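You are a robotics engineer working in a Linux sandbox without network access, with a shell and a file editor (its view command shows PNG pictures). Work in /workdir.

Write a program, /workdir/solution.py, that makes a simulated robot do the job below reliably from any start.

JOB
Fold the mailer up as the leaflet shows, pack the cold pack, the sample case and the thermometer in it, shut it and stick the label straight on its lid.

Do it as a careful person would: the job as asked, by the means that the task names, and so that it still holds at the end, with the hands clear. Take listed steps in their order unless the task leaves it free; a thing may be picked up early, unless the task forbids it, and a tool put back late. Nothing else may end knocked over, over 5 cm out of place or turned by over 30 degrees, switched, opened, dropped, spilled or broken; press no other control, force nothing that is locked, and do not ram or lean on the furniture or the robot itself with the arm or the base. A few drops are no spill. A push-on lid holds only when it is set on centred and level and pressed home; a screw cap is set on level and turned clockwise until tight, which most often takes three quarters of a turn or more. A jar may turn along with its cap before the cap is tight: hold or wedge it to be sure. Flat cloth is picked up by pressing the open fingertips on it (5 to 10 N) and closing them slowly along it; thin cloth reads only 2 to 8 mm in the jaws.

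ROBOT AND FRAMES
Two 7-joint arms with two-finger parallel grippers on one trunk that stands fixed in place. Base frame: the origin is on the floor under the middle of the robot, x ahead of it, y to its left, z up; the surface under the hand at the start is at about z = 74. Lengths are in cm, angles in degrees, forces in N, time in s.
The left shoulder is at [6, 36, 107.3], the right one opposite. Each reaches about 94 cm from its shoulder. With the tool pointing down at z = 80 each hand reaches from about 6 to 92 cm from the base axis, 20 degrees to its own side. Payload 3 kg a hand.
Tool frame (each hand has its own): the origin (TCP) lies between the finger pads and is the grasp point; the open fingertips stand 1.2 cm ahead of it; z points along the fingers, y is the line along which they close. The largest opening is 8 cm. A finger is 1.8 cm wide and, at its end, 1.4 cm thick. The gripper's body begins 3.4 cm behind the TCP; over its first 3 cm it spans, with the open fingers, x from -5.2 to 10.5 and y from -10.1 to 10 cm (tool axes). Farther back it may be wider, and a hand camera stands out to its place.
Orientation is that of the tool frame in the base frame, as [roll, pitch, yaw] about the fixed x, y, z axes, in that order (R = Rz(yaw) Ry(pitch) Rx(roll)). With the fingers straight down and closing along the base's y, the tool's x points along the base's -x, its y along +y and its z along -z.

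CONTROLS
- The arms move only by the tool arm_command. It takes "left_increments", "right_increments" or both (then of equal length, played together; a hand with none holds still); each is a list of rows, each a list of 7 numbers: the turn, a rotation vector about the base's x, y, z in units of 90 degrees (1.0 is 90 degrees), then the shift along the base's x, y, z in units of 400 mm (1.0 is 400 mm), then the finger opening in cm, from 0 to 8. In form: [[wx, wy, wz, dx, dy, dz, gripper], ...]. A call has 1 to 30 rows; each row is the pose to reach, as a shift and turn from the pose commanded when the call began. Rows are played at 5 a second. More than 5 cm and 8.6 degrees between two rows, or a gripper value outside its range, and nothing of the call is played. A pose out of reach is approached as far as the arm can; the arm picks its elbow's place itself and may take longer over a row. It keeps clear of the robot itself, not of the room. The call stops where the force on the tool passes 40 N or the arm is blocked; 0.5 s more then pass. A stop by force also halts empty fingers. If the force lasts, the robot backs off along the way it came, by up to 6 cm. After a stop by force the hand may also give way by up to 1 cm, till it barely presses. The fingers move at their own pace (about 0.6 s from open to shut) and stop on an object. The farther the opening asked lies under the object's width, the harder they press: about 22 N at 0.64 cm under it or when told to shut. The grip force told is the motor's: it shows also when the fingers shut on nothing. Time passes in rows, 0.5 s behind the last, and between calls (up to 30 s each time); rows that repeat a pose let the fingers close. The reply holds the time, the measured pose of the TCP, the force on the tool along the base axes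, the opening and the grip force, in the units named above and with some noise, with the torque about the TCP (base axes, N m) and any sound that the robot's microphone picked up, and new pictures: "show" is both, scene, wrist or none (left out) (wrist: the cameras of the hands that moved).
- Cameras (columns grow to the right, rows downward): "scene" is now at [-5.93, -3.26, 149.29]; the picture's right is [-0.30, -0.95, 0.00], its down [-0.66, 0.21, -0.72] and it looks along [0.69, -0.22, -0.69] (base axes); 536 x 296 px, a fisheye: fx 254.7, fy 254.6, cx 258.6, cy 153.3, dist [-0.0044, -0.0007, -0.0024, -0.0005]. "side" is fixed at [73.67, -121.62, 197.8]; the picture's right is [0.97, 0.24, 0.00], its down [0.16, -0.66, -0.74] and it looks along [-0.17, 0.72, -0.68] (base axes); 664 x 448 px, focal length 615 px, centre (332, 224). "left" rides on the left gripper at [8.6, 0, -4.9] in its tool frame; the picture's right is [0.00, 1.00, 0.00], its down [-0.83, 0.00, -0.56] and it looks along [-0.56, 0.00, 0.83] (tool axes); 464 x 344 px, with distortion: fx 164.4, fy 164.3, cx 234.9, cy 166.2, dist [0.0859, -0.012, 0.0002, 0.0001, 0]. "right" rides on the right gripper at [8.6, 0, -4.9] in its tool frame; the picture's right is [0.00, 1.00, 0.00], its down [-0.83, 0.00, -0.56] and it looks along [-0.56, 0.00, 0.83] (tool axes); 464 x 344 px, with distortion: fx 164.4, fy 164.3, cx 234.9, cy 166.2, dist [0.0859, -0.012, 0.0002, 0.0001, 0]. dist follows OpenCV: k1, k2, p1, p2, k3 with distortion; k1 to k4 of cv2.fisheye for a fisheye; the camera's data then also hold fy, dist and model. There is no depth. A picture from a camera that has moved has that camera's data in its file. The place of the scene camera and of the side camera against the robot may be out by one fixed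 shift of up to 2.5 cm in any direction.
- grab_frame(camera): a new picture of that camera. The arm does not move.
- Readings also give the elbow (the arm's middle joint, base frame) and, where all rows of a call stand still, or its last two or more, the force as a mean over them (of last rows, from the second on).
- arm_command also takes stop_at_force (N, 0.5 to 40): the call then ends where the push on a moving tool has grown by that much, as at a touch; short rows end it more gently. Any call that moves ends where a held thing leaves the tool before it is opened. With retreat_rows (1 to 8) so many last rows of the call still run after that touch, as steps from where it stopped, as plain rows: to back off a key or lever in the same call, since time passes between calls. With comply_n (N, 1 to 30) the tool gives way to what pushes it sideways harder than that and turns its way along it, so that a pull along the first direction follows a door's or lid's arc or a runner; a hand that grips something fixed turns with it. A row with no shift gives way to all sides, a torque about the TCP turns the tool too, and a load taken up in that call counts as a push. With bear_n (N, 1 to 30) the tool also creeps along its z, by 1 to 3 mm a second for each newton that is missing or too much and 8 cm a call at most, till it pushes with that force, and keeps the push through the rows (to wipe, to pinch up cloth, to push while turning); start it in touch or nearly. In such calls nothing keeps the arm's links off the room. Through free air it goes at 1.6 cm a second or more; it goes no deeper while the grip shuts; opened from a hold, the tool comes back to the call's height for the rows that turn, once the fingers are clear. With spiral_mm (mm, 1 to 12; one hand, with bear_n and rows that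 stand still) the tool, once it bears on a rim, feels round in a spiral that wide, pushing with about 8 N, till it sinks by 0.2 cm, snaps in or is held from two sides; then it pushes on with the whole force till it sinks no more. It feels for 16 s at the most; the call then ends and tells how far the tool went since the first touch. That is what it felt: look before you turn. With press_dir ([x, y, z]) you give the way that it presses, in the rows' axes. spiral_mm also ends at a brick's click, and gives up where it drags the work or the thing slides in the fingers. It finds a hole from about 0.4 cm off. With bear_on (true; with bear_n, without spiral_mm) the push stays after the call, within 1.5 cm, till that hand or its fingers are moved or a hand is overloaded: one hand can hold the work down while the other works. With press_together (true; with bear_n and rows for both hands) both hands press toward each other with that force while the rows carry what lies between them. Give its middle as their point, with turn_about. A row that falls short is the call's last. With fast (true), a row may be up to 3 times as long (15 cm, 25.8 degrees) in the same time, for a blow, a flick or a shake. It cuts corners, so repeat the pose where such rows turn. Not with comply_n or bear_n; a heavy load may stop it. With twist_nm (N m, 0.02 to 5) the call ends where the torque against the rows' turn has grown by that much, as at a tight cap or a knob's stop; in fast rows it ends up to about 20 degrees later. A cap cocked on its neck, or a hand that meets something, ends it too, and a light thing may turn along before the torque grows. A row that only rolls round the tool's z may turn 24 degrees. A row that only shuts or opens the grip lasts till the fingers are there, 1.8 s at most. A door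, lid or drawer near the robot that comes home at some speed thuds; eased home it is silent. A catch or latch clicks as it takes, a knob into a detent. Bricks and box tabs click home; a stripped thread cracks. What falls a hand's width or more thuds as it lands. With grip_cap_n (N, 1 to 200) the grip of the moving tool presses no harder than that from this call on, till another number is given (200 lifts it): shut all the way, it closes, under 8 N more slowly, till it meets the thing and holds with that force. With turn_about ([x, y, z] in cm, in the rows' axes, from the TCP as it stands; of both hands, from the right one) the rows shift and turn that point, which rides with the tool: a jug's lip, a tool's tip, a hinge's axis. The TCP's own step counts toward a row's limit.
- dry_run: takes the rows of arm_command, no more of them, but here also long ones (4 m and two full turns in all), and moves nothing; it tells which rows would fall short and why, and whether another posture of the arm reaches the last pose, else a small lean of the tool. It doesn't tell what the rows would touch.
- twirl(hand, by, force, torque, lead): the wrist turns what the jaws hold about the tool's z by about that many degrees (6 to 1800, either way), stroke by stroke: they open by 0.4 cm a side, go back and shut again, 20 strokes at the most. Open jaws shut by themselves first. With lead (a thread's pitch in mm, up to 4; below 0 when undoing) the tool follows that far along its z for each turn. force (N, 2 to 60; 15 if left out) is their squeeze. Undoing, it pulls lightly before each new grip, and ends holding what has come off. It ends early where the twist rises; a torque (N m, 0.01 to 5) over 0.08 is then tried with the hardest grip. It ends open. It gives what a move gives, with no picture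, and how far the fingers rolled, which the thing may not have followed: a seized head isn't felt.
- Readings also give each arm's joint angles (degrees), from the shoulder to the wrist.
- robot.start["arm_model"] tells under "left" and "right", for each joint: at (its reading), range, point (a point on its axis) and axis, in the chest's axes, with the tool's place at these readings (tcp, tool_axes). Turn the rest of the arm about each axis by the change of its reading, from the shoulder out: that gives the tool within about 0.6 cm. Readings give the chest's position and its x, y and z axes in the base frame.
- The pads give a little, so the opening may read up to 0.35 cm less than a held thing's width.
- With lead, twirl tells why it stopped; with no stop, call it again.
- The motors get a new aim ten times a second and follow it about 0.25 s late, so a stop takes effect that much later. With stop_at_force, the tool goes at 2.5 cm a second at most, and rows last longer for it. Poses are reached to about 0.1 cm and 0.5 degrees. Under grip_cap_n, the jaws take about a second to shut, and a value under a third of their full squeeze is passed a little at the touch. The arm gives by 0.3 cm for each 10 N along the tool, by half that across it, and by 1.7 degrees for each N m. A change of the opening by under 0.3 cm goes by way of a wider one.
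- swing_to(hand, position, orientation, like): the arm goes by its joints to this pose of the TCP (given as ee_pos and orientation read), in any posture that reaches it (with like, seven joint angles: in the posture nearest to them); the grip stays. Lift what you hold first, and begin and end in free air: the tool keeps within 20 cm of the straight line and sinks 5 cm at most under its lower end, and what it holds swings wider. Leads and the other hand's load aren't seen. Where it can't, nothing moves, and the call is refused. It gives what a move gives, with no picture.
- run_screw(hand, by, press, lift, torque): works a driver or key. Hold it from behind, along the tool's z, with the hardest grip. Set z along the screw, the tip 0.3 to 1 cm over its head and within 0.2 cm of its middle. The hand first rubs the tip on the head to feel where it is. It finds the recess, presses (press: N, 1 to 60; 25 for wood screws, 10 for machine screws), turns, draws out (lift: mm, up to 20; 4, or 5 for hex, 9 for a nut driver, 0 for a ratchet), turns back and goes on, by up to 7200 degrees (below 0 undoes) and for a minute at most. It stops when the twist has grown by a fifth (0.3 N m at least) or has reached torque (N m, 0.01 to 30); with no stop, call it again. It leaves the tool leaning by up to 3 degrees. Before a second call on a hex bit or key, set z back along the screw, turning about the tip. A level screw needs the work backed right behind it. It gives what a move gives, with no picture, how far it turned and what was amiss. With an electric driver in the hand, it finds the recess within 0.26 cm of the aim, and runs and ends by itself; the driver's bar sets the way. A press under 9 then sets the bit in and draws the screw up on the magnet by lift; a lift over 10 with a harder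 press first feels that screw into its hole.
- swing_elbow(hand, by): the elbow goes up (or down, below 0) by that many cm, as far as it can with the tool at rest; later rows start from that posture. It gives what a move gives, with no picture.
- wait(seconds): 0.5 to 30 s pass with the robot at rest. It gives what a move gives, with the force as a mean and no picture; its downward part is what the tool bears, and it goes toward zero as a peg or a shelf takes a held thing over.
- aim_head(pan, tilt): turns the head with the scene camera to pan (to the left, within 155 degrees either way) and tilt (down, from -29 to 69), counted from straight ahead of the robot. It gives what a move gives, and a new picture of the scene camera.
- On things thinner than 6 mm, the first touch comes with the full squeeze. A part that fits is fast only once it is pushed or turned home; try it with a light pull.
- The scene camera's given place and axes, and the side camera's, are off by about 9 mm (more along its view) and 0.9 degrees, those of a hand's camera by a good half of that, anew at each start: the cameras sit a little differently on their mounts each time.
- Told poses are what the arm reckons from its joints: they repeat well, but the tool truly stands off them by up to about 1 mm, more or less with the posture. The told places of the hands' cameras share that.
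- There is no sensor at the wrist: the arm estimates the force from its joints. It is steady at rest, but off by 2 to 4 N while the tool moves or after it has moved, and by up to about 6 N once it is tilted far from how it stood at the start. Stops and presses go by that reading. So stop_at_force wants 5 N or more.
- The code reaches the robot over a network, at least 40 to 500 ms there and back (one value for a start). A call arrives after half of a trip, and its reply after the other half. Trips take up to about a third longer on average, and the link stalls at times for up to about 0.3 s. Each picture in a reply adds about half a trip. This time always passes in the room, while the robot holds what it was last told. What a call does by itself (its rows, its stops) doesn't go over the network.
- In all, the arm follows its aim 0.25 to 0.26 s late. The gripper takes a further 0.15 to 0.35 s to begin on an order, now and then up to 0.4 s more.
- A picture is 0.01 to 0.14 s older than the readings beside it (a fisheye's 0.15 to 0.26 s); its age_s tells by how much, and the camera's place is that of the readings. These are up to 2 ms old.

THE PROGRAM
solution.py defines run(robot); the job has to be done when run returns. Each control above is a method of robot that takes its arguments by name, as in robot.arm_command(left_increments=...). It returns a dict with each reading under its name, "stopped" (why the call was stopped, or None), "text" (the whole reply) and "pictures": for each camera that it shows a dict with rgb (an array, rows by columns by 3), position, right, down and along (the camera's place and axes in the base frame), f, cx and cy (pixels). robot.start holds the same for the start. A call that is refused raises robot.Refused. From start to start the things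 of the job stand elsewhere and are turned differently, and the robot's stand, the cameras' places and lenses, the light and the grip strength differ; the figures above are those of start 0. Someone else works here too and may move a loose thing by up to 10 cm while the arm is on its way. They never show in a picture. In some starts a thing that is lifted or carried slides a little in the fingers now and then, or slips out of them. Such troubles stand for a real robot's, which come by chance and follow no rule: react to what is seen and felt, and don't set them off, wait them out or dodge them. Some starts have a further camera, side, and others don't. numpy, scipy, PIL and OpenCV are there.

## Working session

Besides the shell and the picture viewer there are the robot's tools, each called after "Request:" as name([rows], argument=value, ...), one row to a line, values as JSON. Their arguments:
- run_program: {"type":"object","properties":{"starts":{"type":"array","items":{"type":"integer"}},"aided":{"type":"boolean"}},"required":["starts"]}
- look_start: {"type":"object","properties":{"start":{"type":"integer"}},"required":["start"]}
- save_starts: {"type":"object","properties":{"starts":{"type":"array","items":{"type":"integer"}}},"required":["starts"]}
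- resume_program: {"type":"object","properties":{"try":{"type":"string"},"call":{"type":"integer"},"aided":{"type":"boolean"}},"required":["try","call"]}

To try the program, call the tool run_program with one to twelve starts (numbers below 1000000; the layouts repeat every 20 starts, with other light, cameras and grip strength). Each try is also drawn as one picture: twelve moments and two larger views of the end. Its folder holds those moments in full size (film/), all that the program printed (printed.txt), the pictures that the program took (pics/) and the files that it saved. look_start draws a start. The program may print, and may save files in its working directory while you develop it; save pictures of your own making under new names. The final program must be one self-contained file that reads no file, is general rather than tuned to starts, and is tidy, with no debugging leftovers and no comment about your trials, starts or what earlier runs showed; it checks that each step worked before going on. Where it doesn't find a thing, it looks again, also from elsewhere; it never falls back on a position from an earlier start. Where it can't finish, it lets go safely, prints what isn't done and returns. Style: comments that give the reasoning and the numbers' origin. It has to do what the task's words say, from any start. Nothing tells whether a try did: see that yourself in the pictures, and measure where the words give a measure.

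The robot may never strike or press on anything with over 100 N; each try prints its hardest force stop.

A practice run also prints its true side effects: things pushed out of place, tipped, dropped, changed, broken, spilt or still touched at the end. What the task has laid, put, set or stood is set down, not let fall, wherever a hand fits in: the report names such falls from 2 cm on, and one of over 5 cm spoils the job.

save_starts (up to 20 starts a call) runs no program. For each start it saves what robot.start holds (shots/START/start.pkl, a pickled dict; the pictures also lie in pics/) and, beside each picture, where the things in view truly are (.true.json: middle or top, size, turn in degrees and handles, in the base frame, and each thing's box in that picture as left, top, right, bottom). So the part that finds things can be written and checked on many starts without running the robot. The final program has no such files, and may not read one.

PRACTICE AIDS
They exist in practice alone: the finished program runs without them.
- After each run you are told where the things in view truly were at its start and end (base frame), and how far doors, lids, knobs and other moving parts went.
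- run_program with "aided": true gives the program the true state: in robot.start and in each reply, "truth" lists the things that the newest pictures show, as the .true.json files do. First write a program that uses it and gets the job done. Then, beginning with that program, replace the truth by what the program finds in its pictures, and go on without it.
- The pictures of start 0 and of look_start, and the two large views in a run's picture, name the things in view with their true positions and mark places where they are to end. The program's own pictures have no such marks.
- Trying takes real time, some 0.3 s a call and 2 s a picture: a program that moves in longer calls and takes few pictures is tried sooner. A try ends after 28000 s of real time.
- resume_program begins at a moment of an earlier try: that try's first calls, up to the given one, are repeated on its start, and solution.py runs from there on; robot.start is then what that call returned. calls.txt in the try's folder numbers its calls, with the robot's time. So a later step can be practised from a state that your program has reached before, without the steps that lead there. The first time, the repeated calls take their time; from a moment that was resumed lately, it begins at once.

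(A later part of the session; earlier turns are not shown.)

Request:
run_program(starts=[145,62,65,109,121,107,60,74], aided=true)

```text
start 145: the program ran to its end; ended at 731 s after 370 calls; force stops 0; side effects: send box front is still touched; picture: runs/101_start145/film.png
truly, at the start (base frame, cm): mailer middle [37.0, -1.4, 74.1], turned -85.0 degrees; cold pack middle [48.1, 35.5, 74.9], turned -144.0 degrees; mailer inside top [37.4, -1.4, 74.3], turned -85.0 degrees; sample case middle [34.5, 32.2, 75.0], turned -101.0 degrees; thermometer middle [57.7, 28.6, 74.8], turned -161.0 degrees; label middle [60.8, -24.7, 81.5], turned -81.0 degrees; mailer back wall middle [46.5, -0.6, 74.1], turned to -0.0 degrees (shut 90.0, open 0.0); mailer right back ear middle [47.4, -13.5, 74.1], turned to 0.0 degrees (shut 90.0, open 0.0); mailer lid middle [55.8, 0.1, 74.1], turned to -0.0 degrees (shut 90.0, open 0.0); mailer right lid wing middle [56.9, -11.4, 74.1], turned to 0.0 degrees (shut 90.0, open 0.0); mailer right outer wall middle [38.0, -14.9, 74.1], turned to 0.0 degrees (shut 90.0, open 0.0); mailer right wall top middle [38.3, -18.3, 74.1], turned to 0.0 degrees (shut 90.0, open 0.0); mailer tuck flap middle [64.8, 0.8, 74.1], turned to -0.0 degrees (shut 90.0, open 0.0); mailer left back ear middle [45.3, 12.2, 74.1], turned to 0.0 degrees (shut 90.0, open 0.0); mailer left lid wing middle [55.0, 11.6, 74.1], turned to 0.0 degrees (shut 90.0, open 0.0); mailer right inner wall middle [38.6, -21.8, 74.1], turned to 0.0 degrees (shut 90.0, open 0.0)
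truly, at the end (base frame, cm): mailer middle [46.0, 13.0, 74.2], turned -90.0 degrees; cold pack middle [60.9, 40.1, 74.9], turned -144.0 degrees; mailer inside top [46.4, 13.0, 74.3], turned -90.0 degrees; sample case middle [73.1, 32.0, 75.0], turned -101.0 degrees; thermometer middle [58.6, 22.5, 74.8], turned -156.0 degrees; label middle [60.8, -24.7, 81.5], turned -81.0 degrees; mailer left front ear middle [42.5, 23.0, 77.2], turned to 89.6 degrees (shut 90.0, open 0.0); mailer left inner wall middle [46.0, 22.6, 77.4], turned to 93.1 degrees (shut 90.0, open 0.0); mailer left wall top middle [46.0, 23.0, 80.5], turned to 86.2 degrees (shut 90.0, open 0.0); mailer left outer wall middle [46.0, 23.3, 77.3], turned to 89.6 degrees (shut 90.0, open 0.0); mailer front wall middle [39.6, 13.0, 77.3], turned to 89.5 degrees (shut 90.0, open 0.0); mailer left back ear middle [49.8, 23.0, 77.4], turned to 89.6 degrees (shut 90.0, open 0.0); mailer back wall middle [52.7, 13.0, 77.3], turned to 84.3 degrees (shut 90.0, open 0.0); mailer left lid wing middle [53.7, 24.5, 86.8], turned to 0.2 degrees (shut 90.0, open 0.0); mailer right front ear middle [42.4, 3.2, 77.2], turned to 94.6 degrees (shut 90.0, open 0.0); mailer lid middle [53.7, 13.0, 86.6], turned to -0.4 degrees (shut 90.0, open 0.0)
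truly, parts that move: mailer back wall turns from 90 (shut) to 0 (open) degrees: -0 at the start, -0 to 136.2 on the way, 84.3 at the end; mailer right back ear turns from 90 (shut) to 0 (open) degrees: 0 at the start, 0 to 162.6 on the way, 162.6 at the end; mailer lid turns from 90 (shut) to 0 (open) degrees: -0 at the start, -0.9 to 1.5 on the way, -0.4 at the end; mailer right lid wing turns from 90 (shut) to 0 (open) degrees: 0 at the start, 0 to 0.8 on the way, 0.7 at the end; mailer right outer wall turns from 90 (shut) to 0 (open) degrees: 0 at the start, -2.9 to 0.8 on the way, 0.1 at the end; mailer right wall top turns from 90 (shut) to 0 (open) degrees: 0 at the start, -0.3 to 0 on the way, -0.1 at the end; mailer tuck flap turns from 90 (shut) to 0 (open) degrees: -0 at the start, -0 to 0.1 on the way, 0 at the end; mailer left back ear turns from 90 (shut) to 0 (open) degrees: 0 at the start, 0 to 170.9 on the way, 89.6 at the end

start 62: the program ran to its end; ended at 652 s after 341 calls; force stops 0; side effects: send box front is still touched; picture: runs/101_start62/film.png
truly, at the start (base frame, cm): mailer middle [52.9, -2.4, 74.1], turned -90.0 degrees; cold pack middle [56.8, 33.9, 74.9], turned 95.0 degrees; mailer inside top [53.3, -2.4, 74.3], turned -90.0 degrees; sample case middle [69.3, 25.7, 75.0], turned -29.0 degrees; thermometer middle [67.8, 41.1, 74.8], turned 145.0 degrees; label middle [60.2, -29.9, 81.5], turned -124.0 degrees; mailer right wall top middle [52.8, -19.3, 74.1], turned to 0.0 degrees (shut 90.0, open 0.0); mailer right inner wall middle [52.7, -22.8, 74.1], turned to 0.0 degrees (shut 90.0, open 0.0); mailer right outer wall middle [52.8, -15.9, 74.1], turned to 0.0 degrees (shut 90.0, open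 0.0); label feeder middle [63.1, -31.9, 77.7], turned -124.0 degrees; mailer right back ear middle [62.2, -15.3, 74.1], turned to 0.0 degrees (shut 90.0, open 0.0); mailer right front ear middle [43.4, -15.1, 74.1], turned to -0.0 degrees (shut 90.0, open 0.0); mailer right lid wing middle [71.9, -14.1, 74.1], turned to 0.0 degrees (shut 90.0, open 0.0); mailer back wall middle [62.4, -2.4, 74.1], turned to -0.0 degrees (shut 90.0, open 0.0); mailer front wall middle [43.4, -2.3, 74.1], turned to 0.0 degrees (shut 90.0, open 0.0); mailer left inner wall middle [53.0, 18.1, 74.1], turned to 0.0 degrees (shut 90.0, open 0.0)
truly, at the end (base frame, cm): mailer middle [48.1, 8.9, 74.2], turned -90.0 degrees; cold pack middle [56.2, 40.0, 74.9], turned 95.0 degrees; mailer inside top [48.5, 8.9, 74.3], turned -90.0 degrees; sample case middle [73.0, 26.0, 75.0], turned -29.0 degrees; thermometer middle [67.8, 41.1, 74.8], turned 145.0 degrees; label middle [60.2, -29.9, 81.5], turned -124.0 degrees; mailer left front ear middle [44.4, 18.9, 77.2], turned to 89.6 degrees (shut 90.0, open 0.0); mailer left inner wall middle [48.0, 18.5, 77.4], turned to 94.2 degrees (shut 90.0, open 0.0); mailer left wall top middle [48.0, 18.9, 80.5], turned to 85.1 degrees (shut 90.0, open 0.0); mailer left outer wall middle [48.0, 19.2, 77.3], turned to 89.6 degrees (shut 90.0, open 0.0); mailer front wall middle [41.6, 8.8, 77.3], turned to 89.6 degrees (shut 90.0, open 0.0); mailer left back ear middle [51.8, 18.9, 77.4], turned to 89.6 degrees (shut 90.0, open 0.0); mailer back wall middle [54.8, 8.9, 77.3], turned to 84.2 degrees (shut 90.0, open 0.0); mailer left lid wing middle [55.7, 20.5, 86.8], turned to -0.6 degrees (shut 90.0, open 0.0); mailer right front ear middle [44.6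, -1.2, 77.2], turned to 89.5 degrees (shut 90.0, open 0.0); mailer lid middle [55.7, 8.9, 86.6], turned to -0.3 degrees (shut 90.0, open 0.0)
truly, parts that move: mailer right wall top turns from 90 (shut) to 0 (open) degrees: 0 at the start, 0 to 0 on the way, -0 at the end; mailer right inner wall turns from 90 (shut) to 0 (open) degrees: 0 at the start, 0 to 0 on the way, -0 at the end; mailer right outer wall turns from 90 (shut) to 0 (open) degrees: 0 at the start, -0.9 to 0.8 on the way, 0 at the end; mailer right back ear turns from 90 (shut) to 0 (open) degrees: 0 at the start, 0 to 164 on the way, 143 at the end; mailer right front ear turns from 90 (shut) to 0 (open) degrees: -0 at the start, -0 to 172 on the way, 89.5 at the end; mailer right lid wing turns from 90 (shut) to 0 (open) degrees: 0 at the start, 0 to 0.1 on the way, 0.1 at the end; mailer back wall turns from 90 (shut) to 0 (open) degrees: -0 at the start, -0 to 136.1 on the way, 84.2 at the end; mailer front wall turns from 90 (shut) to 0 (open) degrees: 0 at the start, -20.4 to 121.4 on the way, 89.6 at the end

start 65: the program ran to its end; ended at 645 s after 352 calls; force stops 0; side effects: send box front is still touched; picture: runs/101_start65/film.png
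truly, at the start (base frame, cm): mailer middle [37.0, -1.4, 74.1], turned -85.0 degrees; cold pack middle [48.1, 35.5, 74.9], turned -144.0 degrees; mailer inside top [37.4, -1.4, 74.3], turned -85.0 degrees; sample case middle [34.5, 32.2, 75.0], turned -101.0 degrees; thermometer middle [57.7, 28.6, 74.8], turned -161.0 degrees; label middle [60.8, -24.7, 81.5], turned -81.0 degrees; mailer left lid wing middle [55.0, 11.6, 74.1], turned to 0.0 degrees (shut 90.0, open 0.0); mailer left back ear middle [45.3, 12.2, 74.1], turned to 0.0 degrees (shut 90.0, open 0.0); mailer left inner wall middle [35.3, 18.9, 74.1], turned to 0.0 degrees (shut 90.0, open 0.0); mailer right lid wing middle [56.9, -11.4, 74.1], turned to 0.0 degrees (shut 90.0, open 0.0); mailer right back ear middle [47.4, -13.5, 74.1], turned to 0.0 degrees (shut 90.0, open 0.0); label feeder middle [64.3, -24.2, 77.7], turned -81.0 degrees; mailer left wall top middle [35.6, 15.5, 74.1], turned to 0.0 degrees (shut 90.0, open 0.0); mailer lid middle [55.8, 0.1, 74.1], turned to -0.0 degrees (shut 90.0, open 0.0); mailer back wall middle [46.5, -0.6, 74.1], turned to -0.0 degrees (shut 90.0, open 0.0); mailer left outer wall middle [35.9, 12.0, 74.1], turned to 0.0 degrees (shut 90.0, open 0.0)
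truly, at the end (base frame, cm): mailer middle [48.0, 14.0, 74.2], turned -90.0 degrees; cold pack middle [61.2, 39.7, 74.9], turned -144.0 degrees; mailer inside top [48.4, 14.0, 74.3], turned -90.0 degrees; sample case middle [73.2, 32.0, 75.0], turned -101.0 degrees; thermometer middle [58.8, 22.3, 74.8], turned -151.0 degrees; label middle [60.8, -24.7, 81.5], turned -81.0 degrees; mailer left front ear middle [44.5, 24.0, 77.2], turned to 89.6 degrees (shut 90.0, open 0.0); mailer left inner wall middle [48.0, 23.7, 77.4], turned to 94.9 degrees (shut 90.0, open 0.0); mailer front wall middle [41.6, 14.0, 77.3], turned to 89.3 degrees (shut 90.0, open 0.0); mailer left wall top middle [48.0, 24.1, 80.5], turned to 84.4 degrees (shut 90.0, open 0.0); mailer left outer wall middle [48.0, 24.4, 77.3], turned to 89.6 degrees (shut 90.0, open 0.0); mailer left back ear middle [51.9, 24.1, 77.5], turned to 89.6 degrees (shut 90.0, open 0.0); mailer back wall middle [54.8, 14.0, 77.3], turned to 84.2 degrees (shut 90.0, open 0.0); mailer left lid wing middle [55.8, 25.6, 86.7], turned to 0.2 degrees (shut 90.0, open 0.0); mailer right front ear middle [44.5, 4.2, 77.2], turned to 93.6 degrees (shut 90.0, open 0.0); mailer lid middle [55.8, 14.0, 86.6], turned to -0.4 degrees (shut 90.0, open 0.0)
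truly, parts that move: mailer left lid wing turns from 90 (shut) to 0 (open) degrees: 0 at the start, 0 to 0.3 on the way, 0.2 at the end; mailer left back ear turns from 90 (shut) to 0 (open) degrees: 0 at the start, 0 to 170.6 on the way, 89.6 at the end; mailer left inner wall turns from 90 (shut) to 0 (open) degrees: 0 at the start, 0 to 110.5 on the way, 94.9 at the end; mailer right lid wing turns from 90 (shut) to 0 (open) degrees: 0 at the start, 0 to 0.2 on the way, 0.2 at the end; mailer right back ear turns from 90 (shut) to 0 (open) degrees: 0 at the start, 0 to 162.8 on the way, 162.8 at the end; mailer left wall top turns from 90 (shut) to 0 (open) degrees: 0 at the start, 0 to 91.8 on the way, 84.4 at the end; mailer lid turns from 90 (shut) to 0 (open) degrees: -0 at the start, -0.5 to 1.5 on the way, -0.4 at the end; mailer back wall turns from 90 (shut) to 0 (open) degrees: -0 at the start, -0 to 136.2 on the way, 84.2 at the end

start 109: the program ran to its end; ended at 510 s after 307 calls; force stops 0; side effects: send box front is still touched; picture: runs/101_start109/film.png
truly, at the start (base frame, cm): mailer middle [51.7, -2.7, 74.1], turned -85.0 degrees; cold pack middle [73.6, 22.5, 74.9], turned -68.0 degrees; mailer inside top [52.1, -2.6, 74.3], turned -85.0 degrees; sample case middle [61.6, 32.1, 75.0], turned -71.0 degrees; thermometer middle [43.3, 40.1, 74.8], turned -149.0 degrees; label middle [49.9, -40.9, 81.5], turned -92.0 degrees; mailer right wall top middle [53.2, -19.6, 74.1], turned to 0.0 degrees (shut 90.0, open 0.0); mailer right outer wall middle [52.9, -16.1, 74.1], turned to 0.0 degrees (shut 90.0, open 0.0); mailer right inner wall middle [53.5, -23.0, 74.1], turned to 0.0 degrees (shut 90.0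, open 0.0); mailer right front ear middle [43.4, -16.3, 74.1], turned to -0.0 degrees (shut 90.0, open 0.0); mailer right back ear middle [62.2, -14.7, 74.1], turned to 0.0 degrees (shut 90.0, open 0.0); mailer left inner wall middle [49.9, 17.7, 74.1], turned to 0.0 degrees (shut 90.0, open 0.0); mailer left wall top middle [50.2, 14.3, 74.1], turned to 0.0 degrees (shut 90.0, open 0.0); label feeder middle [53.5, -41.1, 77.7], turned -92.0 degrees; mailer front wall middle [42.2, -3.5, 74.1], turned to 0.0 degrees (shut 90.0, open 0.0); mailer back wall middle [61.2, -1.8, 74.1], turned to -0.0 degrees (shut 90.0, open 0.0)
truly, at the end (base frame, cm): mailer middle [48.1, 3.1, 74.2], turned -90.0 degrees; cold pack middle [73.6, 22.5, 74.9], turned -68.0 degrees; mailer inside top [48.5, 3.1, 74.3], turned -90.0 degrees; sample case middle [61.6, 32.1, 75.0], turned -71.0 degrees; thermometer middle [43.3, 40.1, 74.8], turned -149.0 degrees; label middle [49.9, -40.9, 81.5], turned -92.0 degrees; mailer left front ear middle [44.5, 13.1, 77.2], turned to 89.6 degrees (shut 90.0, open 0.0); mailer left inner wall middle [48.1, 12.8, 77.4], turned to 94.0 degrees (shut 90.0, open 0.0); mailer front wall middle [41.6, 3.1, 77.3], turned to 89.3 degrees (shut 90.0, open 0.0); mailer left wall top middle [48.1, 13.1, 80.5], turned to 85.3 degrees (shut 90.0, open 0.0); mailer left outer wall middle [48.1, 13.5, 77.3], turned to 89.6 degrees (shut 90.0, open 0.0); mailer left back ear middle [51.9, 13.1, 77.4], turned to 89.5 degrees (shut 90.0, open 0.0); mailer back wall middle [54.8, 3.1, 77.3], turned to 84.3 degrees (shut 90.0, open 0.0); mailer left lid wing middle [55.8, 14.7, 86.8], turned to -0.7 degrees (shut 90.0, open 0.0); mailer right front ear middle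 [44.5, -7.0, 77.2], turned to 88.3 degrees (shut 90.0, open 0.0); mailer lid middle [55.7, 3.1, 86.6], turned to -0.3 degrees (shut 90.0, open 0.0)
truly, parts that move: mailer right wall top turns from 90 (shut) to 0 (open) degrees: 0 at the start, -0.1 to 0 on the way, -0 at the end; mailer right outer wall turns from 90 (shut) to 0 (open) degrees: 0 at the start, -0.7 to 0.8 on the way, 0.1 at the end; mailer right inner wall turns from 90 (shut) to 0 (open) degrees: 0 at the start, 0 to 0 on the way, -0 at the end; mailer right front ear turns from 90 (shut) to 0 (open) degrees: -0 at the start, -0 to 172 on the way, 88.3 at the end; mailer right back ear turns from 90 (shut) to 0 (open) degrees: 0 at the start, 0 to 162.9 on the way, 162.9 at the end; mailer left inner wall turns from 90 (shut) to 0 (open) degrees: 0 at the start, 0 to 111 on the way, 94 at the end; mailer left wall top turns from 90 (shut) to 0 (open) degrees: 0 at the start, 0 to 91.6 on the way, 85.3 at the end; mailer front wall turns from 90 (shut) to 0 (open) degrees: 0 at the start, -19.8 to 121.4 on the way, 89.3 at the end

start 121: the program ran to its end; ended at 524 s after 295 calls; force stops 0; side effects: send box front is still touched; picture: runs/101_start121/film.png
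truly, at the start (base frame, cm): mailer middle [39.5, -2.0, 74.1], turned -118.0 degrees; cold pack middle [60.0, 33.8, 74.9], turned 33.0 degrees; mailer inside top [39.8, -2.2, 74.3], turned -118.0 degrees; sample case middle [40.0, 28.3, 75.0], turned -10.0 degrees; thermometer middle [44.4, 43.6, 74.8], turned 95.0 degrees; label middle [51.0, -34.4, 81.5], turned -114.0 degrees; mailer tuck flap middle [64.1, -15.3, 74.1], turned to -0.0 degrees (shut 90.0, open 0.0); mailer lid middle [56.2, -11.0, 74.1], turned to -0.0 degrees (shut 90.0, open 0.0); mailer left lid wing middle [61.7, -0.9, 74.1], turned to 0.0 degrees (shut 90.0, open 0.0); mailer right lid wing middle [50.8, -21.2, 74.1], turned to 0.0 degrees (shut 90.0, open 0.0); mailer back wall middle [47.9, -6.5, 74.1], turned to -0.0 degrees (shut 90.0, open 0.0); mailer leaflet middle [84.6, 0.0, 87.3], turned -90.0 degrees; label feeder middle [54.3, -35.8, 77.7], turned -114.0 degrees; mailer left back ear middle [53.9, 4.8, 74.1], turned to 0.0 degrees (shut 90.0, open 0.0); mailer right back ear middle [41.7, -17.8, 74.1], turned to 0.0 degrees (shut 90.0, open 0.0); mailer left inner wall middle [49.2, 16.0, 74.1], turned to 0.0 degrees (shut 90.0, open 0.0)
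truly, at the end (base frame, cm): mailer middle [43.0, 3.9, 74.2], turned -90.0 degrees; cold pack middle [60.0, 33.8, 74.9], turned 33.0 degrees; mailer inside top [43.4, 3.9, 74.3], turned -90.0 degrees; sample case middle [71.0, 30.9, 75.0], turned -11.0 degrees; thermometer middle [44.4, 43.6, 74.8], turned 95.0 degrees; label middle [51.0, -34.4, 81.5], turned -114.0 degrees; mailer left front ear middle [39.4, 13.9, 77.2], turned to 89.6 degrees (shut 90.0, open 0.0); mailer left inner wall middle [43.0, 13.5, 77.4], turned to 94.4 degrees (shut 90.0, open 0.0); mailer left wall top middle [43.0, 13.9, 80.5], turned to 84.9 degrees (shut 90.0, open 0.0); mailer left outer wall middle [43.0, 14.2, 77.3], turned to 89.6 degrees (shut 90.0, open 0.0); mailer front wall middle [36.6, 3.8, 77.3], turned to 89.6 degrees (shut 90.0, open 0.0); mailer left back ear middle [46.8, 13.9, 77.4], turned to 89.6 degrees (shut 90.0, open 0.0); mailer back wall middle [49.7, 3.9, 77.3], turned to 84.2 degrees (shut 90.0, open 0.0); mailer right lid wing middle [50.7, -7.7, 86.8], turned to -0.1 degrees (shut 90.0, open 0.0); mailer left lid wing middle [50.7, 15.4, 86.8], turned to -0.8 degrees (shut 90.0, open 0.0); mailer right front ear middle [39.5, -6.2, 77.2], turned to 88.7 degrees (shut 90.0, open 0.0)
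truly, parts that move: mailer tuck flap turns from 90 (shut) to 0 (open) degrees: -0 at the start, -0 to 0.1 on the way, 0 at the end; mailer lid turns from 90 (shut) to 0 (open) degrees: -0 at the start, -0.5 to 1.1 on the way, -0.3 at the end; mailer left lid wing turns from 90 (shut) to 0 (open) degrees: 0 at the start, -0.9 to 0.4 on the way, -0.8 at the end; mailer right lid wing turns from 90 (shut) to 0 (open) degrees: 0 at the start, -0.1 to 0.3 on the way, -0.1 at the end; mailer back wall turns from 90 (shut) to 0 (open) degrees: -0 at the start, -0 to 136.4 on the way, 84.2 at the end; mailer left back ear turns from 90 (shut) to 0 (open) degrees: 0 at the start, 0 to 170 on the way, 89.6 at the end; mailer right back ear turns from 90 (shut) to 0 (open) degrees: 0 at the start, 0 to 164.2 on the way, 164.2 at the end; mailer left inner wall turns from 90 (shut) to 0 (open) degrees: 0 at the start, 0 to 110.5 on the way, 94.4 at the end

start 107: the program ran to its end; ended at 557 s after 322 calls; force stops 0; side effects: send box front is still touched; picture: runs/101_start107/film.png
truly, at the start (base frame, cm): mailer middle [33.6, -3.4, 74.1], turned -101.0 degrees; cold pack middle [55.7, 29.5, 74.9], turned 17.0 degrees; mailer inside top [34.0, -3.5, 74.3], turned -101.0 degrees; sample case middle [29.0, 49.3, 75.0], turned -103.0 degrees; thermometer middle [27.1, 37.9, 74.8], turned 59.0 degrees; label middle [35.1, -34.9, 81.5], turned -88.0 degrees; mailer lid middle [52.2, -7.0, 74.1], turned to -0.0 degrees (shut 90.0, open 0.0); mailer tuck flap middle [61.1, -8.7, 74.1], turned to -0.0 degrees (shut 90.0, open 0.0); mailer right lid wing middle [50.2, -18.4, 74.1], turned to 0.0 degrees (shut 90.0, open 0.0); mailer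 back wall middle [43.0, -5.3, 74.1], turned to -0.0 degrees (shut 90.0, open 0.0); mailer left lid wing middle [54.5, 4.3, 74.1], turned to 0.0 degrees (shut 90.0, open 0.0); mailer right back ear middle [40.5, -17.9, 74.1], turned to 0.0 degrees (shut 90.0, open 0.0); mailer left back ear middle [45.3, 7.4, 74.1], turned to 0.0 degrees (shut 90.0, open 0.0); mailer leaflet middle [79.6, 0.0, 87.3], turned -90.0 degrees; mailer left inner wall middle [37.5, 16.6, 74.1], turned to 0.0 degrees (shut 90.0, open 0.0); mailer right outer wall middle [31.1, -16.7, 74.1], turned to 0.0 degrees (shut 90.0, open 0.0)
truly, at the end (base frame, cm): mailer middle [48.0, 8.9, 74.2], turned -90.0 degrees; cold pack middle [58.0, 30.8, 74.9], turned 17.0 degrees; mailer inside top [48.4, 8.9, 74.3], turned -90.0 degrees; sample case middle [29.0, 49.3, 75.0], turned -103.0 degrees; thermometer middle [27.1, 37.9, 74.8], turned 59.0 degrees; label middle [35.1, -34.9, 81.5], turned -88.0 degrees; mailer left front ear middle [44.5, 18.9, 77.2], turned to 89.6 degrees (shut 90.0, open 0.0); mailer left inner wall middle [48.0, 18.5, 77.4], turned to 95.2 degrees (shut 90.0, open 0.0); mailer left wall top middle [48.0, 18.9, 80.5], turned to 84.1 degrees (shut 90.0, open 0.0); mailer left outer wall middle [48.0, 19.3, 77.3], turned to 89.6 degrees (shut 90.0, open 0.0); mailer front wall middle [41.6, 8.9, 77.3], turned to 89.8 degrees (shut 90.0, open 0.0); mailer left back ear middle [51.9, 18.9, 77.4], turned to 89.6 degrees (shut 90.0, open 0.0); mailer back wall middle [54.7, 8.9, 77.3], turned to 84.2 degrees (shut 90.0, open 0.0); mailer left lid wing middle [55.7, 20.5, 86.8], turned to 0.2 degrees (shut 90.0, open 0.0); mailer right front ear middle [44.5, -1.0, 77.2], turned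 to 91.6 degrees (shut 90.0, open 0.0); mailer lid middle [55.7, 8.9, 86.6], turned to -0.1 degrees (shut 90.0, open 0.0)
truly, parts that move: mailer lid turns from 90 (shut) to 0 (open) degrees: -0 at the start, -0.4 to 0.7 on the way, -0.1 at the end; mailer tuck flap turns from 90 (shut) to 0 (open) degrees: -0 at the start, -0 to 0.1 on the way, 0 at the end; mailer right lid wing turns from 90 (shut) to 0 (open) degrees: 0 at the start, 0 to 0.4 on the way, 0.3 at the end; mailer back wall turns from 90 (shut) to 0 (open) degrees: -0 at the start, -0 to 136.3 on the way, 84.2 at the end; mailer left lid wing turns from 90 (shut) to 0 (open) degrees: 0 at the start, 0 to 0.3 on the way, 0.2 at the end; mailer right back ear turns from 90 (shut) to 0 (open) degrees: 0 at the start, 0 to 164.6 on the way, 164.6 at the end; mailer left back ear turns from 90 (shut) to 0 (open) degrees: 0 at the start, 0 to 170.6 on the way, 89.6 at the end; mailer left inner wall turns from 90 (shut) to 0 (open) degrees: 0 at the start, 0 to 110.6 on the way, 95.2 at the end

start 60: the program ran to its end; ended at 653 s after 375 calls; force stops 0; side effects: send box front is still touched; picture: runs/101_start60/film.png
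truly, at the start (base frame, cm): mailer middle [49.9, 4.4, 74.1], turned 162.0 degrees; cold pack middle [59.8, 40.0, 74.9], turned -135.0 degrees; mailer inside top [49.7, 4.0, 74.3], turned 162.0 degrees; sample case middle [45.7, 44.7, 75.0], turned -59.0 degrees; thermometer middle [53.7, 23.0, 74.8], turned 170.0 degrees; label middle [50.3, -37.3, 81.5], turned -69.0 degrees; mailer leaflet middle [84.7, 1.9, 87.3], turned -91.0 degrees; mailer left inner wall middle [69.3, -1.8, 74.1], turned to 0.0 degrees (shut 90.0, open 0.0); mailer left wall top middle [66.0, -0.8, 74.1], turned to 0.0 degrees (shut 90.0, open 0.0); mailer left outer wall middle [62.7, 0.3, 74.1], turned to 0.0 degrees (shut 90.0, open 0.0); mailer left back ear middle [59.2, -8.5, 74.1], turned to 0.0 degrees (shut 90.0, open 0.0); mailer left front ear middle [65.0, 9.4, 74.1], turned to -0.0 degrees (shut 90.0, open 0.0); mailer left lid wing middle [55.0, -17.3, 74.1], turned to 0.0 degrees (shut 90.0, open 0.0); mailer back wall middle [46.9, -4.7, 74.1], turned to -0.0 degrees (shut 90.0, open 0.0); mailer right front ear middle [40.5, 17.3, 74.1], turned to -0.0 degrees (shut 90.0, open 0.0); mailer front wall middle [52.8, 13.5, 74.1], turned to 0.0 degrees (shut 90.0, open 0.0)
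truly, at the end (base frame, cm): mailer middle [48.0, 7.9, 74.2], turned -90.0 degrees; cold pack middle [59.8, 40.0, 74.9], turned -135.0 degrees; mailer inside top [48.4, 7.9, 74.3], turned -90.0 degrees; sample case middle [45.7, 44.7, 75.0], turned -59.0 degrees; thermometer middle [64.9, 28.8, 74.8], turned 171.0 degrees; label middle [50.3, -37.3, 81.5], turned -69.0 degrees; mailer left front ear middle [44.5, 17.9, 77.2], turned to 89.6 degrees (shut 90.0, open 0.0); mailer left inner wall middle [48.0, 17.6, 77.4], turned to 94.0 degrees (shut 90.0, open 0.0); mailer left wall top middle [48.0, 17.9, 80.5], turned to 85.3 degrees (shut 90.0, open 0.0); mailer left outer wall middle [48.0, 18.3, 77.3], turned to 89.6 degrees (shut 90.0, open 0.0); mailer front wall middle [41.6, 7.9, 77.3], turned to 89.8 degrees (shut 90.0, open 0.0); mailer left back ear middle [51.9, 17.9, 77.4], turned to 89.5 degrees (shut 90.0, open 0.0); mailer back wall middle [54.7, 7.9, 77.3], turned to 84.3 degrees (shut 90.0, open 0.0); mailer left lid wing middle [55.6, 19.5, 86.8], turned to 2.5 degrees (shut 90.0, open 0.0); mailer right front ear middle [44.5, -1.9, 77.2], turned to 94.1 degrees (shut 90.0, open 0.0); mailer lid middle [55.7, 7.9, 86.6], turned to -0.2 degrees (shut 90.0, open 0.0)
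truly, parts that move: mailer left inner wall turns from 90 (shut) to 0 (open) degrees: 0 at the start, 0 to 112.9 on the way, 94 at the end; mailer left wall top turns from 90 (shut) to 0 (open) degrees: 0 at the start, 0 to 92.1 on the way, 85.3 at the end; mailer left outer wall turns from 90 (shut) to 0 (open) degrees: 0 at the start, -0.2 to 93.4 on the way, 89.6 at the end; mailer left back ear turns from 90 (shut) to 0 (open) degrees: 0 at the start, 0 to 170.1 on the way, 89.5 at the end; mailer left front ear turns from 90 (shut) to 0 (open) degrees: -0 at the start, -0 to 169.1 on the way, 89.6 at the end; mailer left lid wing turns from 90 (shut) to 0 (open) degrees: 0 at the start, 0 to 2.5 on the way, 2.5 at the end; mailer back wall turns from 90 (shut) to 0 (open) degrees: -0 at the start, -0 to 136.1 on the way, 84.3 at the end; mailer right front ear turns from 90 (shut) to 0 (open) degrees: -0 at the start, -0 to 172 on the way, 94.1 at the end

start 74: the program ran to its end; ended at 576 s after 361 calls; force stops 0; side effects: send box front is still touched; picture: runs/101_start74/film.png
truly, at the start (base frame, cm): mailer middle [47.9, 1.3, 74.1], turned -91.0 degrees; cold pack middle [53.4, 35.4, 74.9], turned -168.0 degrees; mailer inside top [48.3, 1.3, 74.3], turned -91.0 degrees; sample case middle [60.3, 22.5, 75.0], turned -105.0 degrees; thermometer middle [62.5, 43.3, 74.8], turned 110.0 degrees; label middle [47.3, -37.3, 81.5], turned -74.0 degrees; mailer right wall top middle [47.4, -15.7, 74.1], turned to 0.0 degrees (shut 90.0, open 0.0); mailer right inner wall middle [47.4, -19.1, 74.1], turned to 0.0 degrees (shut 90.0, open 0.0); mailer right back ear middle [57.0, -11.8, 74.1], turned to 0.0 degrees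 (shut 90.0, open 0.0); mailer right outer wall middle [47.5, -12.2, 74.1], turned to 0.0 degrees (shut 90.0, open 0.0); mailer left inner wall middle [48.4, 21.7, 74.1], turned to 0.0 degrees (shut 90.0, open 0.0); label feeder middle [50.7, -36.3, 77.7], turned -74.0 degrees; mailer left wall top middle [48.3, 18.3, 74.1], turned to 0.0 degrees (shut 90.0, open 0.0); mailer right lid wing middle [66.7, -10.8, 74.1], turned to 0.0 degrees (shut 90.0, open 0.0); mailer right front ear middle [38.1, -11.3, 74.1], turned to -0.0 degrees (shut 90.0, open 0.0); mailer left front ear middle [38.8, 14.4, 74.1], turned to -0.0 degrees (shut 90.0, open 0.0)
truly, at the end (base frame, cm): mailer middle [48.1, 7.9, 74.2], turned -90.0 degrees; cold pack middle [53.4, 35.4, 74.9], turned -168.0 degrees; mailer inside top [48.5, 7.9, 74.3], turned -90.0 degrees; sample case middle [64.3, 26.9, 75.0], turned -105.0 degrees; thermometer middle [62.5, 43.3, 74.8], turned 110.0 degrees; label middle [47.3, -37.3, 81.5], turned -74.0 degrees; mailer left front ear middle [44.5, 18.0, 77.2], turned to 89.6 degrees (shut 90.0, open 0.0); mailer left inner wall middle [48.1, 17.6, 77.4], turned to 93.0 degrees (shut 90.0, open 0.0); mailer left wall top middle [48.1, 18.0, 80.5], turned to 86.4 degrees (shut 90.0, open 0.0); mailer left outer wall middle [48.1, 18.3, 77.3], turned to 89.5 degrees (shut 90.0, open 0.0); mailer front wall middle [41.7, 8.0, 77.3], turned to 89.3 degrees (shut 90.0, open 0.0); mailer left back ear middle [52.0, 18.0, 77.4], turned to 89.5 degrees (shut 90.0, open 0.0); mailer back wall middle [54.8, 8.0, 77.3], turned to 84.3 degrees (shut 90.0, open 0.0); mailer left lid wing middle [55.8, 19.5, 86.8], turned to 0.4 degrees (shut 90.0, open 0.0); mailer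 right front ear middle [44.5, -1.8, 77.2], turned to 94.0 degrees (shut 90.0, open 0.0); mailer lid middle [55.8, 8.0, 86.7], turned to -0.1 degrees (shut 90.0, open 0.0)
truly, parts that move: mailer right wall top turns from 90 (shut) to 0 (open) degrees: 0 at the start, 0 to 0 on the way, -0 at the end; mailer right inner wall turns from 90 (shut) to 0 (open) degrees: 0 at the start, 0 to 0 on the way, -0 at the end; mailer right back ear turns from 90 (shut) to 0 (open) degrees: 0 at the start, 0 to 163.3 on the way, 163.3 at the end; mailer right outer wall turns from 90 (shut) to 0 (open) degrees: 0 at the start, -0.7 to 1.6 on the way, 0.2 at the end; mailer left inner wall turns from 90 (shut) to 0 (open) degrees: 0 at the start, 0 to 111 on the way, 93 at the end; mailer left wall top turns from 90 (shut) to 0 (open) degrees: 0 at the start, 0 to 99 on the way, 86.4 at the end; mailer right lid wing turns from 90 (shut) to 0 (open) degrees: 0 at the start, 0 to 0.1 on the way, 0.1 at the end; mailer right front ear turns from 90 (shut) to 0 (open) degrees: -0 at the start, -0 to 172 on the way, 94 at the end
```

```bash
cd /workdir; for d in runs/101_start*; do echo "$(basename $d) $(grep -c FAIL $d/log.txt) $(awk '/== 6/{f=1} /== 7/{f=0} f' $d/log.txt | grep -o "F=[0-9/]* B=.*\|RFE.*\|FAIL.*" | cut -c1-70 | tr '\n' '|') $(grep '== [67]' $d/log.txt | grep -o 'call [0-9]*' | tr '\n' ' ')"; done; grep -h FAIL runs/101_start*/log.txt | cut -c1-200; for d in runs/101_start*; do echo $(basename $d) $(grep -c "seat_tabs" $d/trace.txt) $(grep "stand_walls_up" $d/trace.txt | grep -v "fold_ears\|take_front\|hold_for\|watch\|let_go\|tilt\|carry" | tail -1 | grep -o "r:.*"); done; for d in runs/092_start*; do echo -n "$(awk '/roll_flap.*seat_tabs/{n++} /fold_right_ears/{exit}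 END{print n}' $d/trace.txt) "; done
```

```text
101_start107 0 F=75/75 B=58/59 RFE=72/70 RBE=64|F=100/90 B=91/91 LO=44 RBE=64/64| call 202 call 268 
101_start109 0 RFE=72/76 RBE=64|F=90/87 B=92/92 LO=43 RBE=64/65| call 197 call 269 
101_start121 0 RFE=72/70 RBE=64|F=94/90 B=92/92 LO=43 RBE=64/63| call 192 call 264 
101_start145 0 RFE=72/71 RBE=64|F=94/90 B=92/92 LO=44 RBE=64/64| call 239 call 315 
101_start60 0 F=75/75 B=59/60 RFE=72/69 RBE=64|F=102/90 B=92/92 LO=44 RBE=64/62| call 237 call 309 
101_start62 0 RFE=72/70 RBE=64|F=95/89 B=92/92 LO=44 RBE=64/62| call 216 call 290 
101_start65 0 RFE=72/70 RBE=64|F=93/89 B=90/90 LO=44 RBE=64/66| call 238 call 312 
101_start74 1 RFE=72/69 RBE=64|F=94/90 B=90/91 LO=44 RBE=64/64| call 234 call 309 
FAIL Failed('the sample case is not in the fingers') make_way:1739 feel_item:1701
101_start107 16 r:47.92,-10.62,80.16 f-3,-2,7 o1.11 q1,137,78,26,-120
101_start109 17 r:47.97,-13.58,80.09 f-4,-2,8 o1.21 q2,139,77,26,-122
101_start121 16 r:48.05,-11.58,80.24 f-2,1,7 o1.17 q-8,138,80,29,-121
101_start145 18 r:48.02,-12.63,80.24 f-2,-1,6 o1.18 q-8,138,79,30,-122
101_start60 16 r:46.94,-13.67,80.11 f-1,-2,5 o1.15 q-12,140,82,30,-124
101_start62 16 r:48.01,-15.67,80.15 f-0,-0,8 o1.21 q-3,140,77,29,-124
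101_start65 16 r:47.96,-12.61,80.17 f-1,-2,5 o1.14 q-9,138,80,30,-122
101_start74 16 r:47.02,-13.67,80.18 f0,-1,7 o1.14 q-12,140,81,30,-124
15 15 17 17 16 16 17 16 
```

```bash
cd /workdir && grep -n "stand_walls_up.*fold_ears" runs/101_start109/trace.txt | cut -c1-10,40-200 | grep -o "^[0-9:]*\|r:.*" | paste - - | head -14; sed -n 200,225p runs/101_start109/calls.txt | cut -c1-110; echo; grep -n "stand_walls_up.*fold_ears" runs/101_start121/trace.txt | cut -c1-10,40-200 | grep -o "^[0-9:]*\|r:.*" | paste - - | head -12; sed -n 284,300p runs/097_start145/calls.txt | cut -c1-110
```

```text
191:215	r:39.42,-17.10,91.51 f-1,0,2 o0.0 q-20,167,48,10,-82
192:216	r:37.72,-16.02,88.97 f-2,0,1 o0.0 q-15,163,85,8,-114
193:217	r:37.71,-16.04,77.96 f-1,-0,2 o0.0 q-17,152,127,20,-157
194:218	r:45.17,-9.60,79.99 f-1,-2,2 o0.0 q-20,141,56,20,-84
195:219	r:45.10,-9.55,79.89 f-1,-2,1 o0.0 q-14,141,53,18,-81
196:220	r:45.11,-9.58,79.89 f-0,-2,2 o0.0 q-12,142,52,17,-80
197:221	r:45.11,-9.55,79.99 f-1,-2,0 o0.0 q-2,142,44,15,-75
198:222	r:45.11,-9.56,80.00 f-2,-2,0 o0.0 q0,143,42,14,-74
199:223	r:44.82,-8.85,79.89 f-1,-4,2 o0.0 q0,142,42,14,-73
200:224	r:43.83,-21.80,87.59 f-2,-1,-1 o0.0 q8,157,53,23,-98
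201:225	r:62.80,-19.39,76.94 f1,-0,1 o7.96 q12,119,80,13,-105
202:226	r:52.04,-13.94,79.81 f-0,-1,0 o7.96 q-6,138,51,7,-6
203:227	r:54.59,-25.94,86.75 f0,1,-0 o7.96 q8,142,59,20,-54
204:228	r:46.03,-24.96,93.19 f-1,-0,2 o7.96 q8,152,2,36,-36
200 321.2 s arm_command
201 323.1 s arm_command
202 323.9 s arm_command
203 326.1 s arm_command
204 327.1 s arm_command
205 328.0 s arm_command
206 328.8 s arm_command
207 330.0 s arm_command
208 331.6 s arm_command
209 334.5 s swing_to
210 336.0 s arm_command
211 337.6 s arm_command
212 340.1 s arm_command
213 340.2 s grab_frame
214 341.5 s arm_command
215 343.4 s arm_command
216 345.2 s swing_to
217 346.8 s arm_command
218 351.0 s arm_command
219 352.1 s swing_to
220 352.9 s swing_to
221 354.1 s swing_to
222 354.9 s swing_to
223 355.8 s arm_command
224 358.5 s arm_command
225 361.2 s arm_command

183:210	r:39.35,-10.38,92.36 f0,1,-1 o0.0 q-8,161,45,10,-70
184:211	r:37.72,-9.05,88.96 f-0,-0,0 o0.0 q-13,156,90,6,-109
185:212	r:37.69,-9.07,77.90 f-1,-0,-1 o0.0 q-16,144,131,16,-151
186:213	r:44.82,-1.85,79.88 f-0,-1,-1 o0.0 q-21,134,54,21,-73
187:214	r:43.87,-14.79,87.62 f-1,1,-2 o0.0 q-19,153,56,20,-91
188:215	r:62.88,-12.46,76.82 f-0,1,-2 o7.97 q-16,114,93,23,-100
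189:216	r:52.14,-7.04,79.84 f-2,0,-1 o7.96 q-23,130,60,13,-3
190:217	r:54.59,-18.96,86.73 f-1,0,-2 o7.97 q-18,139,68,21,-51
191:218	r:46.00,-17.96,93.15 f-1,1,-2 o7.97 q-23,148,-4,37,-23
284 534.7 s arm_command
285 535.7 s arm_command
286 537.1 s arm_command
287 538.9 s arm_command
288 541.8 s swing_to
289 547.7 s arm_command
290 549.6 s arm_command
291 552.2 s arm_command
292 552.5 s grab_frame
293 554.1 s arm_command
294 555.9 s arm_command
295 557.9 s swing_to
296 559.0 s arm_command
297 560.8 s swing_to
298 562.3 s arm_command
299 566.9 s arm_command
300 569.8 s arm_command
```

```bash
cd /workdir && sed -n 300,316p runs/097_start145/calls.txt | cut -c1-110; sed -n 80,135p src/p3_rig.py; sed -n 187,262p src/p3_rig.py
```

```text
300 569.8 s arm_command
301 573.4 s arm_command
302 579.6 s arm_command
303 582.5 s arm_command
304 584.6 s arm_command
305 586.0 s arm_command
306 586.3 s grab_frame
307 588.2 s arm_command
308 589.8 s arm_command
309 592.1 s swing_to
310 598.0 s arm_command
311 599.8 s arm_command
312 602.4 s arm_command
313 602.8 s grab_frame
314 604.3 s arm_command
315 607.0 s arm_command
316 611.9 s arm_command
        middle = (self.low + self.high) / 2
        for forearm, wrist in ((0, 55), (150, -10)):   # close to the shoulder, the wrist has to flip over
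            first = self.solve(np.array([20, 10, 0, 125, forearm, wrist, -45.]), pose)
            if first is not None:
                for joints in (first, *self.elbow_way(first, 1, 25), *self.elbow_way(first, -1, 25)):
                    yield wrap(joints - middle) + middle

    def strain(self, joints, other):
        """How awkward a posture is, beside the other arm's line. From HARD on it is not to be had."""
        line, play = self.line(joints), np.minimum(joints - self.low, self.high - joints)
        # Each margin is 0 at its limit and 1 where it begins to matter. The room's wall stands
        # 17.5 cm beside the left shoulder, and an elbow bulges by 11.
        margins = np.r_[(play - 1) / 6, (abs(self.shoulder[1]) + 6.5 - abs(line[2, 1])) / 5,
                        np.hypot(*line[2, :2] - NECK) / 12 - 1, (cdist(line, other).min() - 11) / 4,
                        (cdist(line[:2], line[4:]).min() - 12) / 4]
        twist = (joints[2] / 25) ** 2 + (joints[4] / 30) ** 2   # of the upper arm and of the forearm
        return HARD * np.sum(np.maximum(0, 1 - margins) ** 2) + twist

    def relief(self, joints, other, worth):
        """The postures that lead to a nearby easier one, if that takes off enough strain."""
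        strain = self.strain(joints, other)
        options = [(strain - worth, [])]
        for sign in (1, -1) if strain > worth else ():
            chain = []
            for posture in self.elbow_way(joints, sign, 12):
                chain, there = chain + [posture], self.strain(posture, other)
                if there > strain + 3:
                    break
                options.append((there + 0.4 * len(chain), chain))
        return min(options, key=lambda option: option[0])[1]

    def follow(self, joints, pose, other):
        """The posture for a next pose (or None), and whether the robot would find it by itself.

        Near a singular posture its joints race, and may end up with the wrist flipped over.
        """
        own_choice = self.solve(joints, pose)
        if own_choice is None or abs(own_choice - joints).max() < 25:
            return own_choice, True
        return min([own_choice, *self.postures(pose)],
                   key=lambda near: np.linalg.norm(near - joints) + self.strain(near, other)), False

    def forecast(self, joints, poses, other):
        """The worst strain on a way, with the elbow swung as the need arises."""
        worst = 0
        for pose in poses:
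            before, (joints, _) = joints, self.follow(joints, pose, other)
            if joints is None or abs(joints - before).max() > 60 or worst > 2 * HARD:
                return np.inf
            joints = [joints, *self.relief(joints, other, EASY)][-1]
            worst = max(worst, self.strain(joints, other))
        return worst


class Rig:
    """Moves the hands to absolute poses; the robot itself only takes steps from its last aim."""
    def play(self, rows, **options):
        """One call of the robot. Returns why it stopped, if it did."""
        for hand in rows[0]:
            start = self.aim[hand]
            options[hand + '_increments'] = [
                [*turn_between(start.R, p.R) / 90,
                 *(p.tip - start.tip - TIP * (p.R - start.R)[:, 2]) / 40, float(np.clip(p.grip, 0, 8))]
                for p in (row[hand] for row in rows)]
        self.reading = self.robot.arm_command(**options)
        self.aim.update(rows[-1])
        self.clicks += self.reading['text'].count('click')
        if self.reading['stopped']:
            self.sync(*HANDS)
        return self.reading['stopped']

    def easy_rows(self, rows, worth):
        """Swings the elbows, if the first row needs that; tells how many rows then go without it.

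        Left to itself, a wrist that is pushed toward its shoulder swivels round like a castor,
        into the other arm's way, and an elbow wanders out to the wall.
        """
        joints = {hand: self.joints(hand) for hand in HANDS}
        for count, row in enumerate(rows):
            for hand, arm in sorted(self.arms.items(), key=lambda entry: entry[0] not in row):
                other = self.arms[OTHER[hand]].line(joints[OTHER[hand]])
                before = joints[hand]
                if hand in row:
                    joints[hand], smooth = arm.follow(before, row[hand], other)
                    if joints[hand] is None or abs(joints[hand] - before).max() > 60:
                        raise Failed('a pose is out of reach')
                    if not smooth:
                        if count:
                            return count
                        self.go_by_joints(hand, row[hand], joints[hand])
                for joints[hand] in arm.relief(joints[hand], other, worth):
                    if count:
                        return count
                    self.go_by_joints(hand, self.aim[hand], joints[hand])
                if arm.strain(joints[hand], other) > max(1.5 * HARD, arm.strain(before, other) + 1):
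                    raise Failed('the arm cannot go that way')
        return len(rows)

    def together(self, ways, step=4.0, turn=8.0, rest=0):
        """Moves hands through lists of poses, then lets them rest for some rows."""
        rows = cut_up({hand: [self.aim[hand], *way] for hand, way in ways.items()}, step, turn)
        rows += rows[-1:] * rest
        aims, restarts = dict(self.aim), 0
        while rows:
            call = rows[:self.easy_rows(rows[:30], EASY if step > 0.7 else 4 * EASY)]   # fine work is left in peace
            stopped = self.play(call)
            # Card that slips under a resting hand reads as a knock. Go on, and give that hand its push back.
            harmless = stopped and (LOST_LOAD in stopped or 'force' in stopped and
                                    any(f'({hand} hand)' in stopped for hand in HANDS if hand not in ways))
            if harmless and restarts < 4:
                restarts += 1
                rows = [{**aims, **row} for row in rows[np.argmin([self.distance(row) for row in call]):]]
                continue
            if stopped:
                raise Failed('the arm stopped: ' + stopped)
            if 'out of reach' in self.reading['text']:
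                short = self.distance(call[-1])
                for hand in ways:
                    if f'{hand} hand out of reach' in self.reading['text']:
                        self.sync(hand)
                if short > 1:
                    raise Failed('a pose is out of reach')
            rows = rows[len(call):]

    def distance(self, row):
        """How far the hands are from a row; 5 degrees count as 1 cm."""
        return max(np.linalg.norm(p.tip - self.pose(h).tip)
                   + np.linalg.norm(turn_between(p.R, self.pose(h).R)) / 5 for h, p in row.items())

    def move(self, hand, *poses, **pace):
        self.together({hand: list(poses)}, **pace)
```

```bash
cd /workdir && for s in 145 65 62; do n=$(grep "stand_walls_up.*fold_ears" runs/101_start$s/trace.txt | tail -1 | cut -d' ' -f1); sed -n $((n-6)),$((n))p runs/101_start$s/calls.txt | awk '{if(p)printf "%.1f ", $2-p; p=$2} END{print ""}'; done; sed -n 298,304p runs/097_start145/calls.txt | awk '{if(p)printf "%.1f ", $2-p; p=$2} END{print ""}'; cat runs/097_start145/printed.txt | cut -c1-200
```

```text
4.6 2.8 3.0 4.9 2.9 2.1 
4.5 3.4 3.6 5.6 2.8 1.9 
4.7 2.9 2.9 5.0 3.7 2.1 
4.6 2.9 3.6 6.2 2.9 2.1 
A try to lock the left side failed: the arm stopped: stopped in row 4 (left hand): the force on the tool passed its limit at 52 N (the readings are from after the stop); the commanded pose is now the 
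A try to lock the left side failed: the arm stopped: stopped in row 7 (left hand): the force on the tool passed its limit at 40 N (the readings are from after the stop); the commanded pose is now the 
A try to lock the left side failed: the back panel stands at 65 degrees only.
A try to lock the left side failed: the back panel stands at 63 degrees only.
A try to lock the left side failed: the back panel stands at 65 degrees only.
Not done: lock the left side, fold the right ears, raise the right flap, lock the right side, set the box straight, pack the cold pack, pack the sample case, pack the thermometer, fold the right wing,
```

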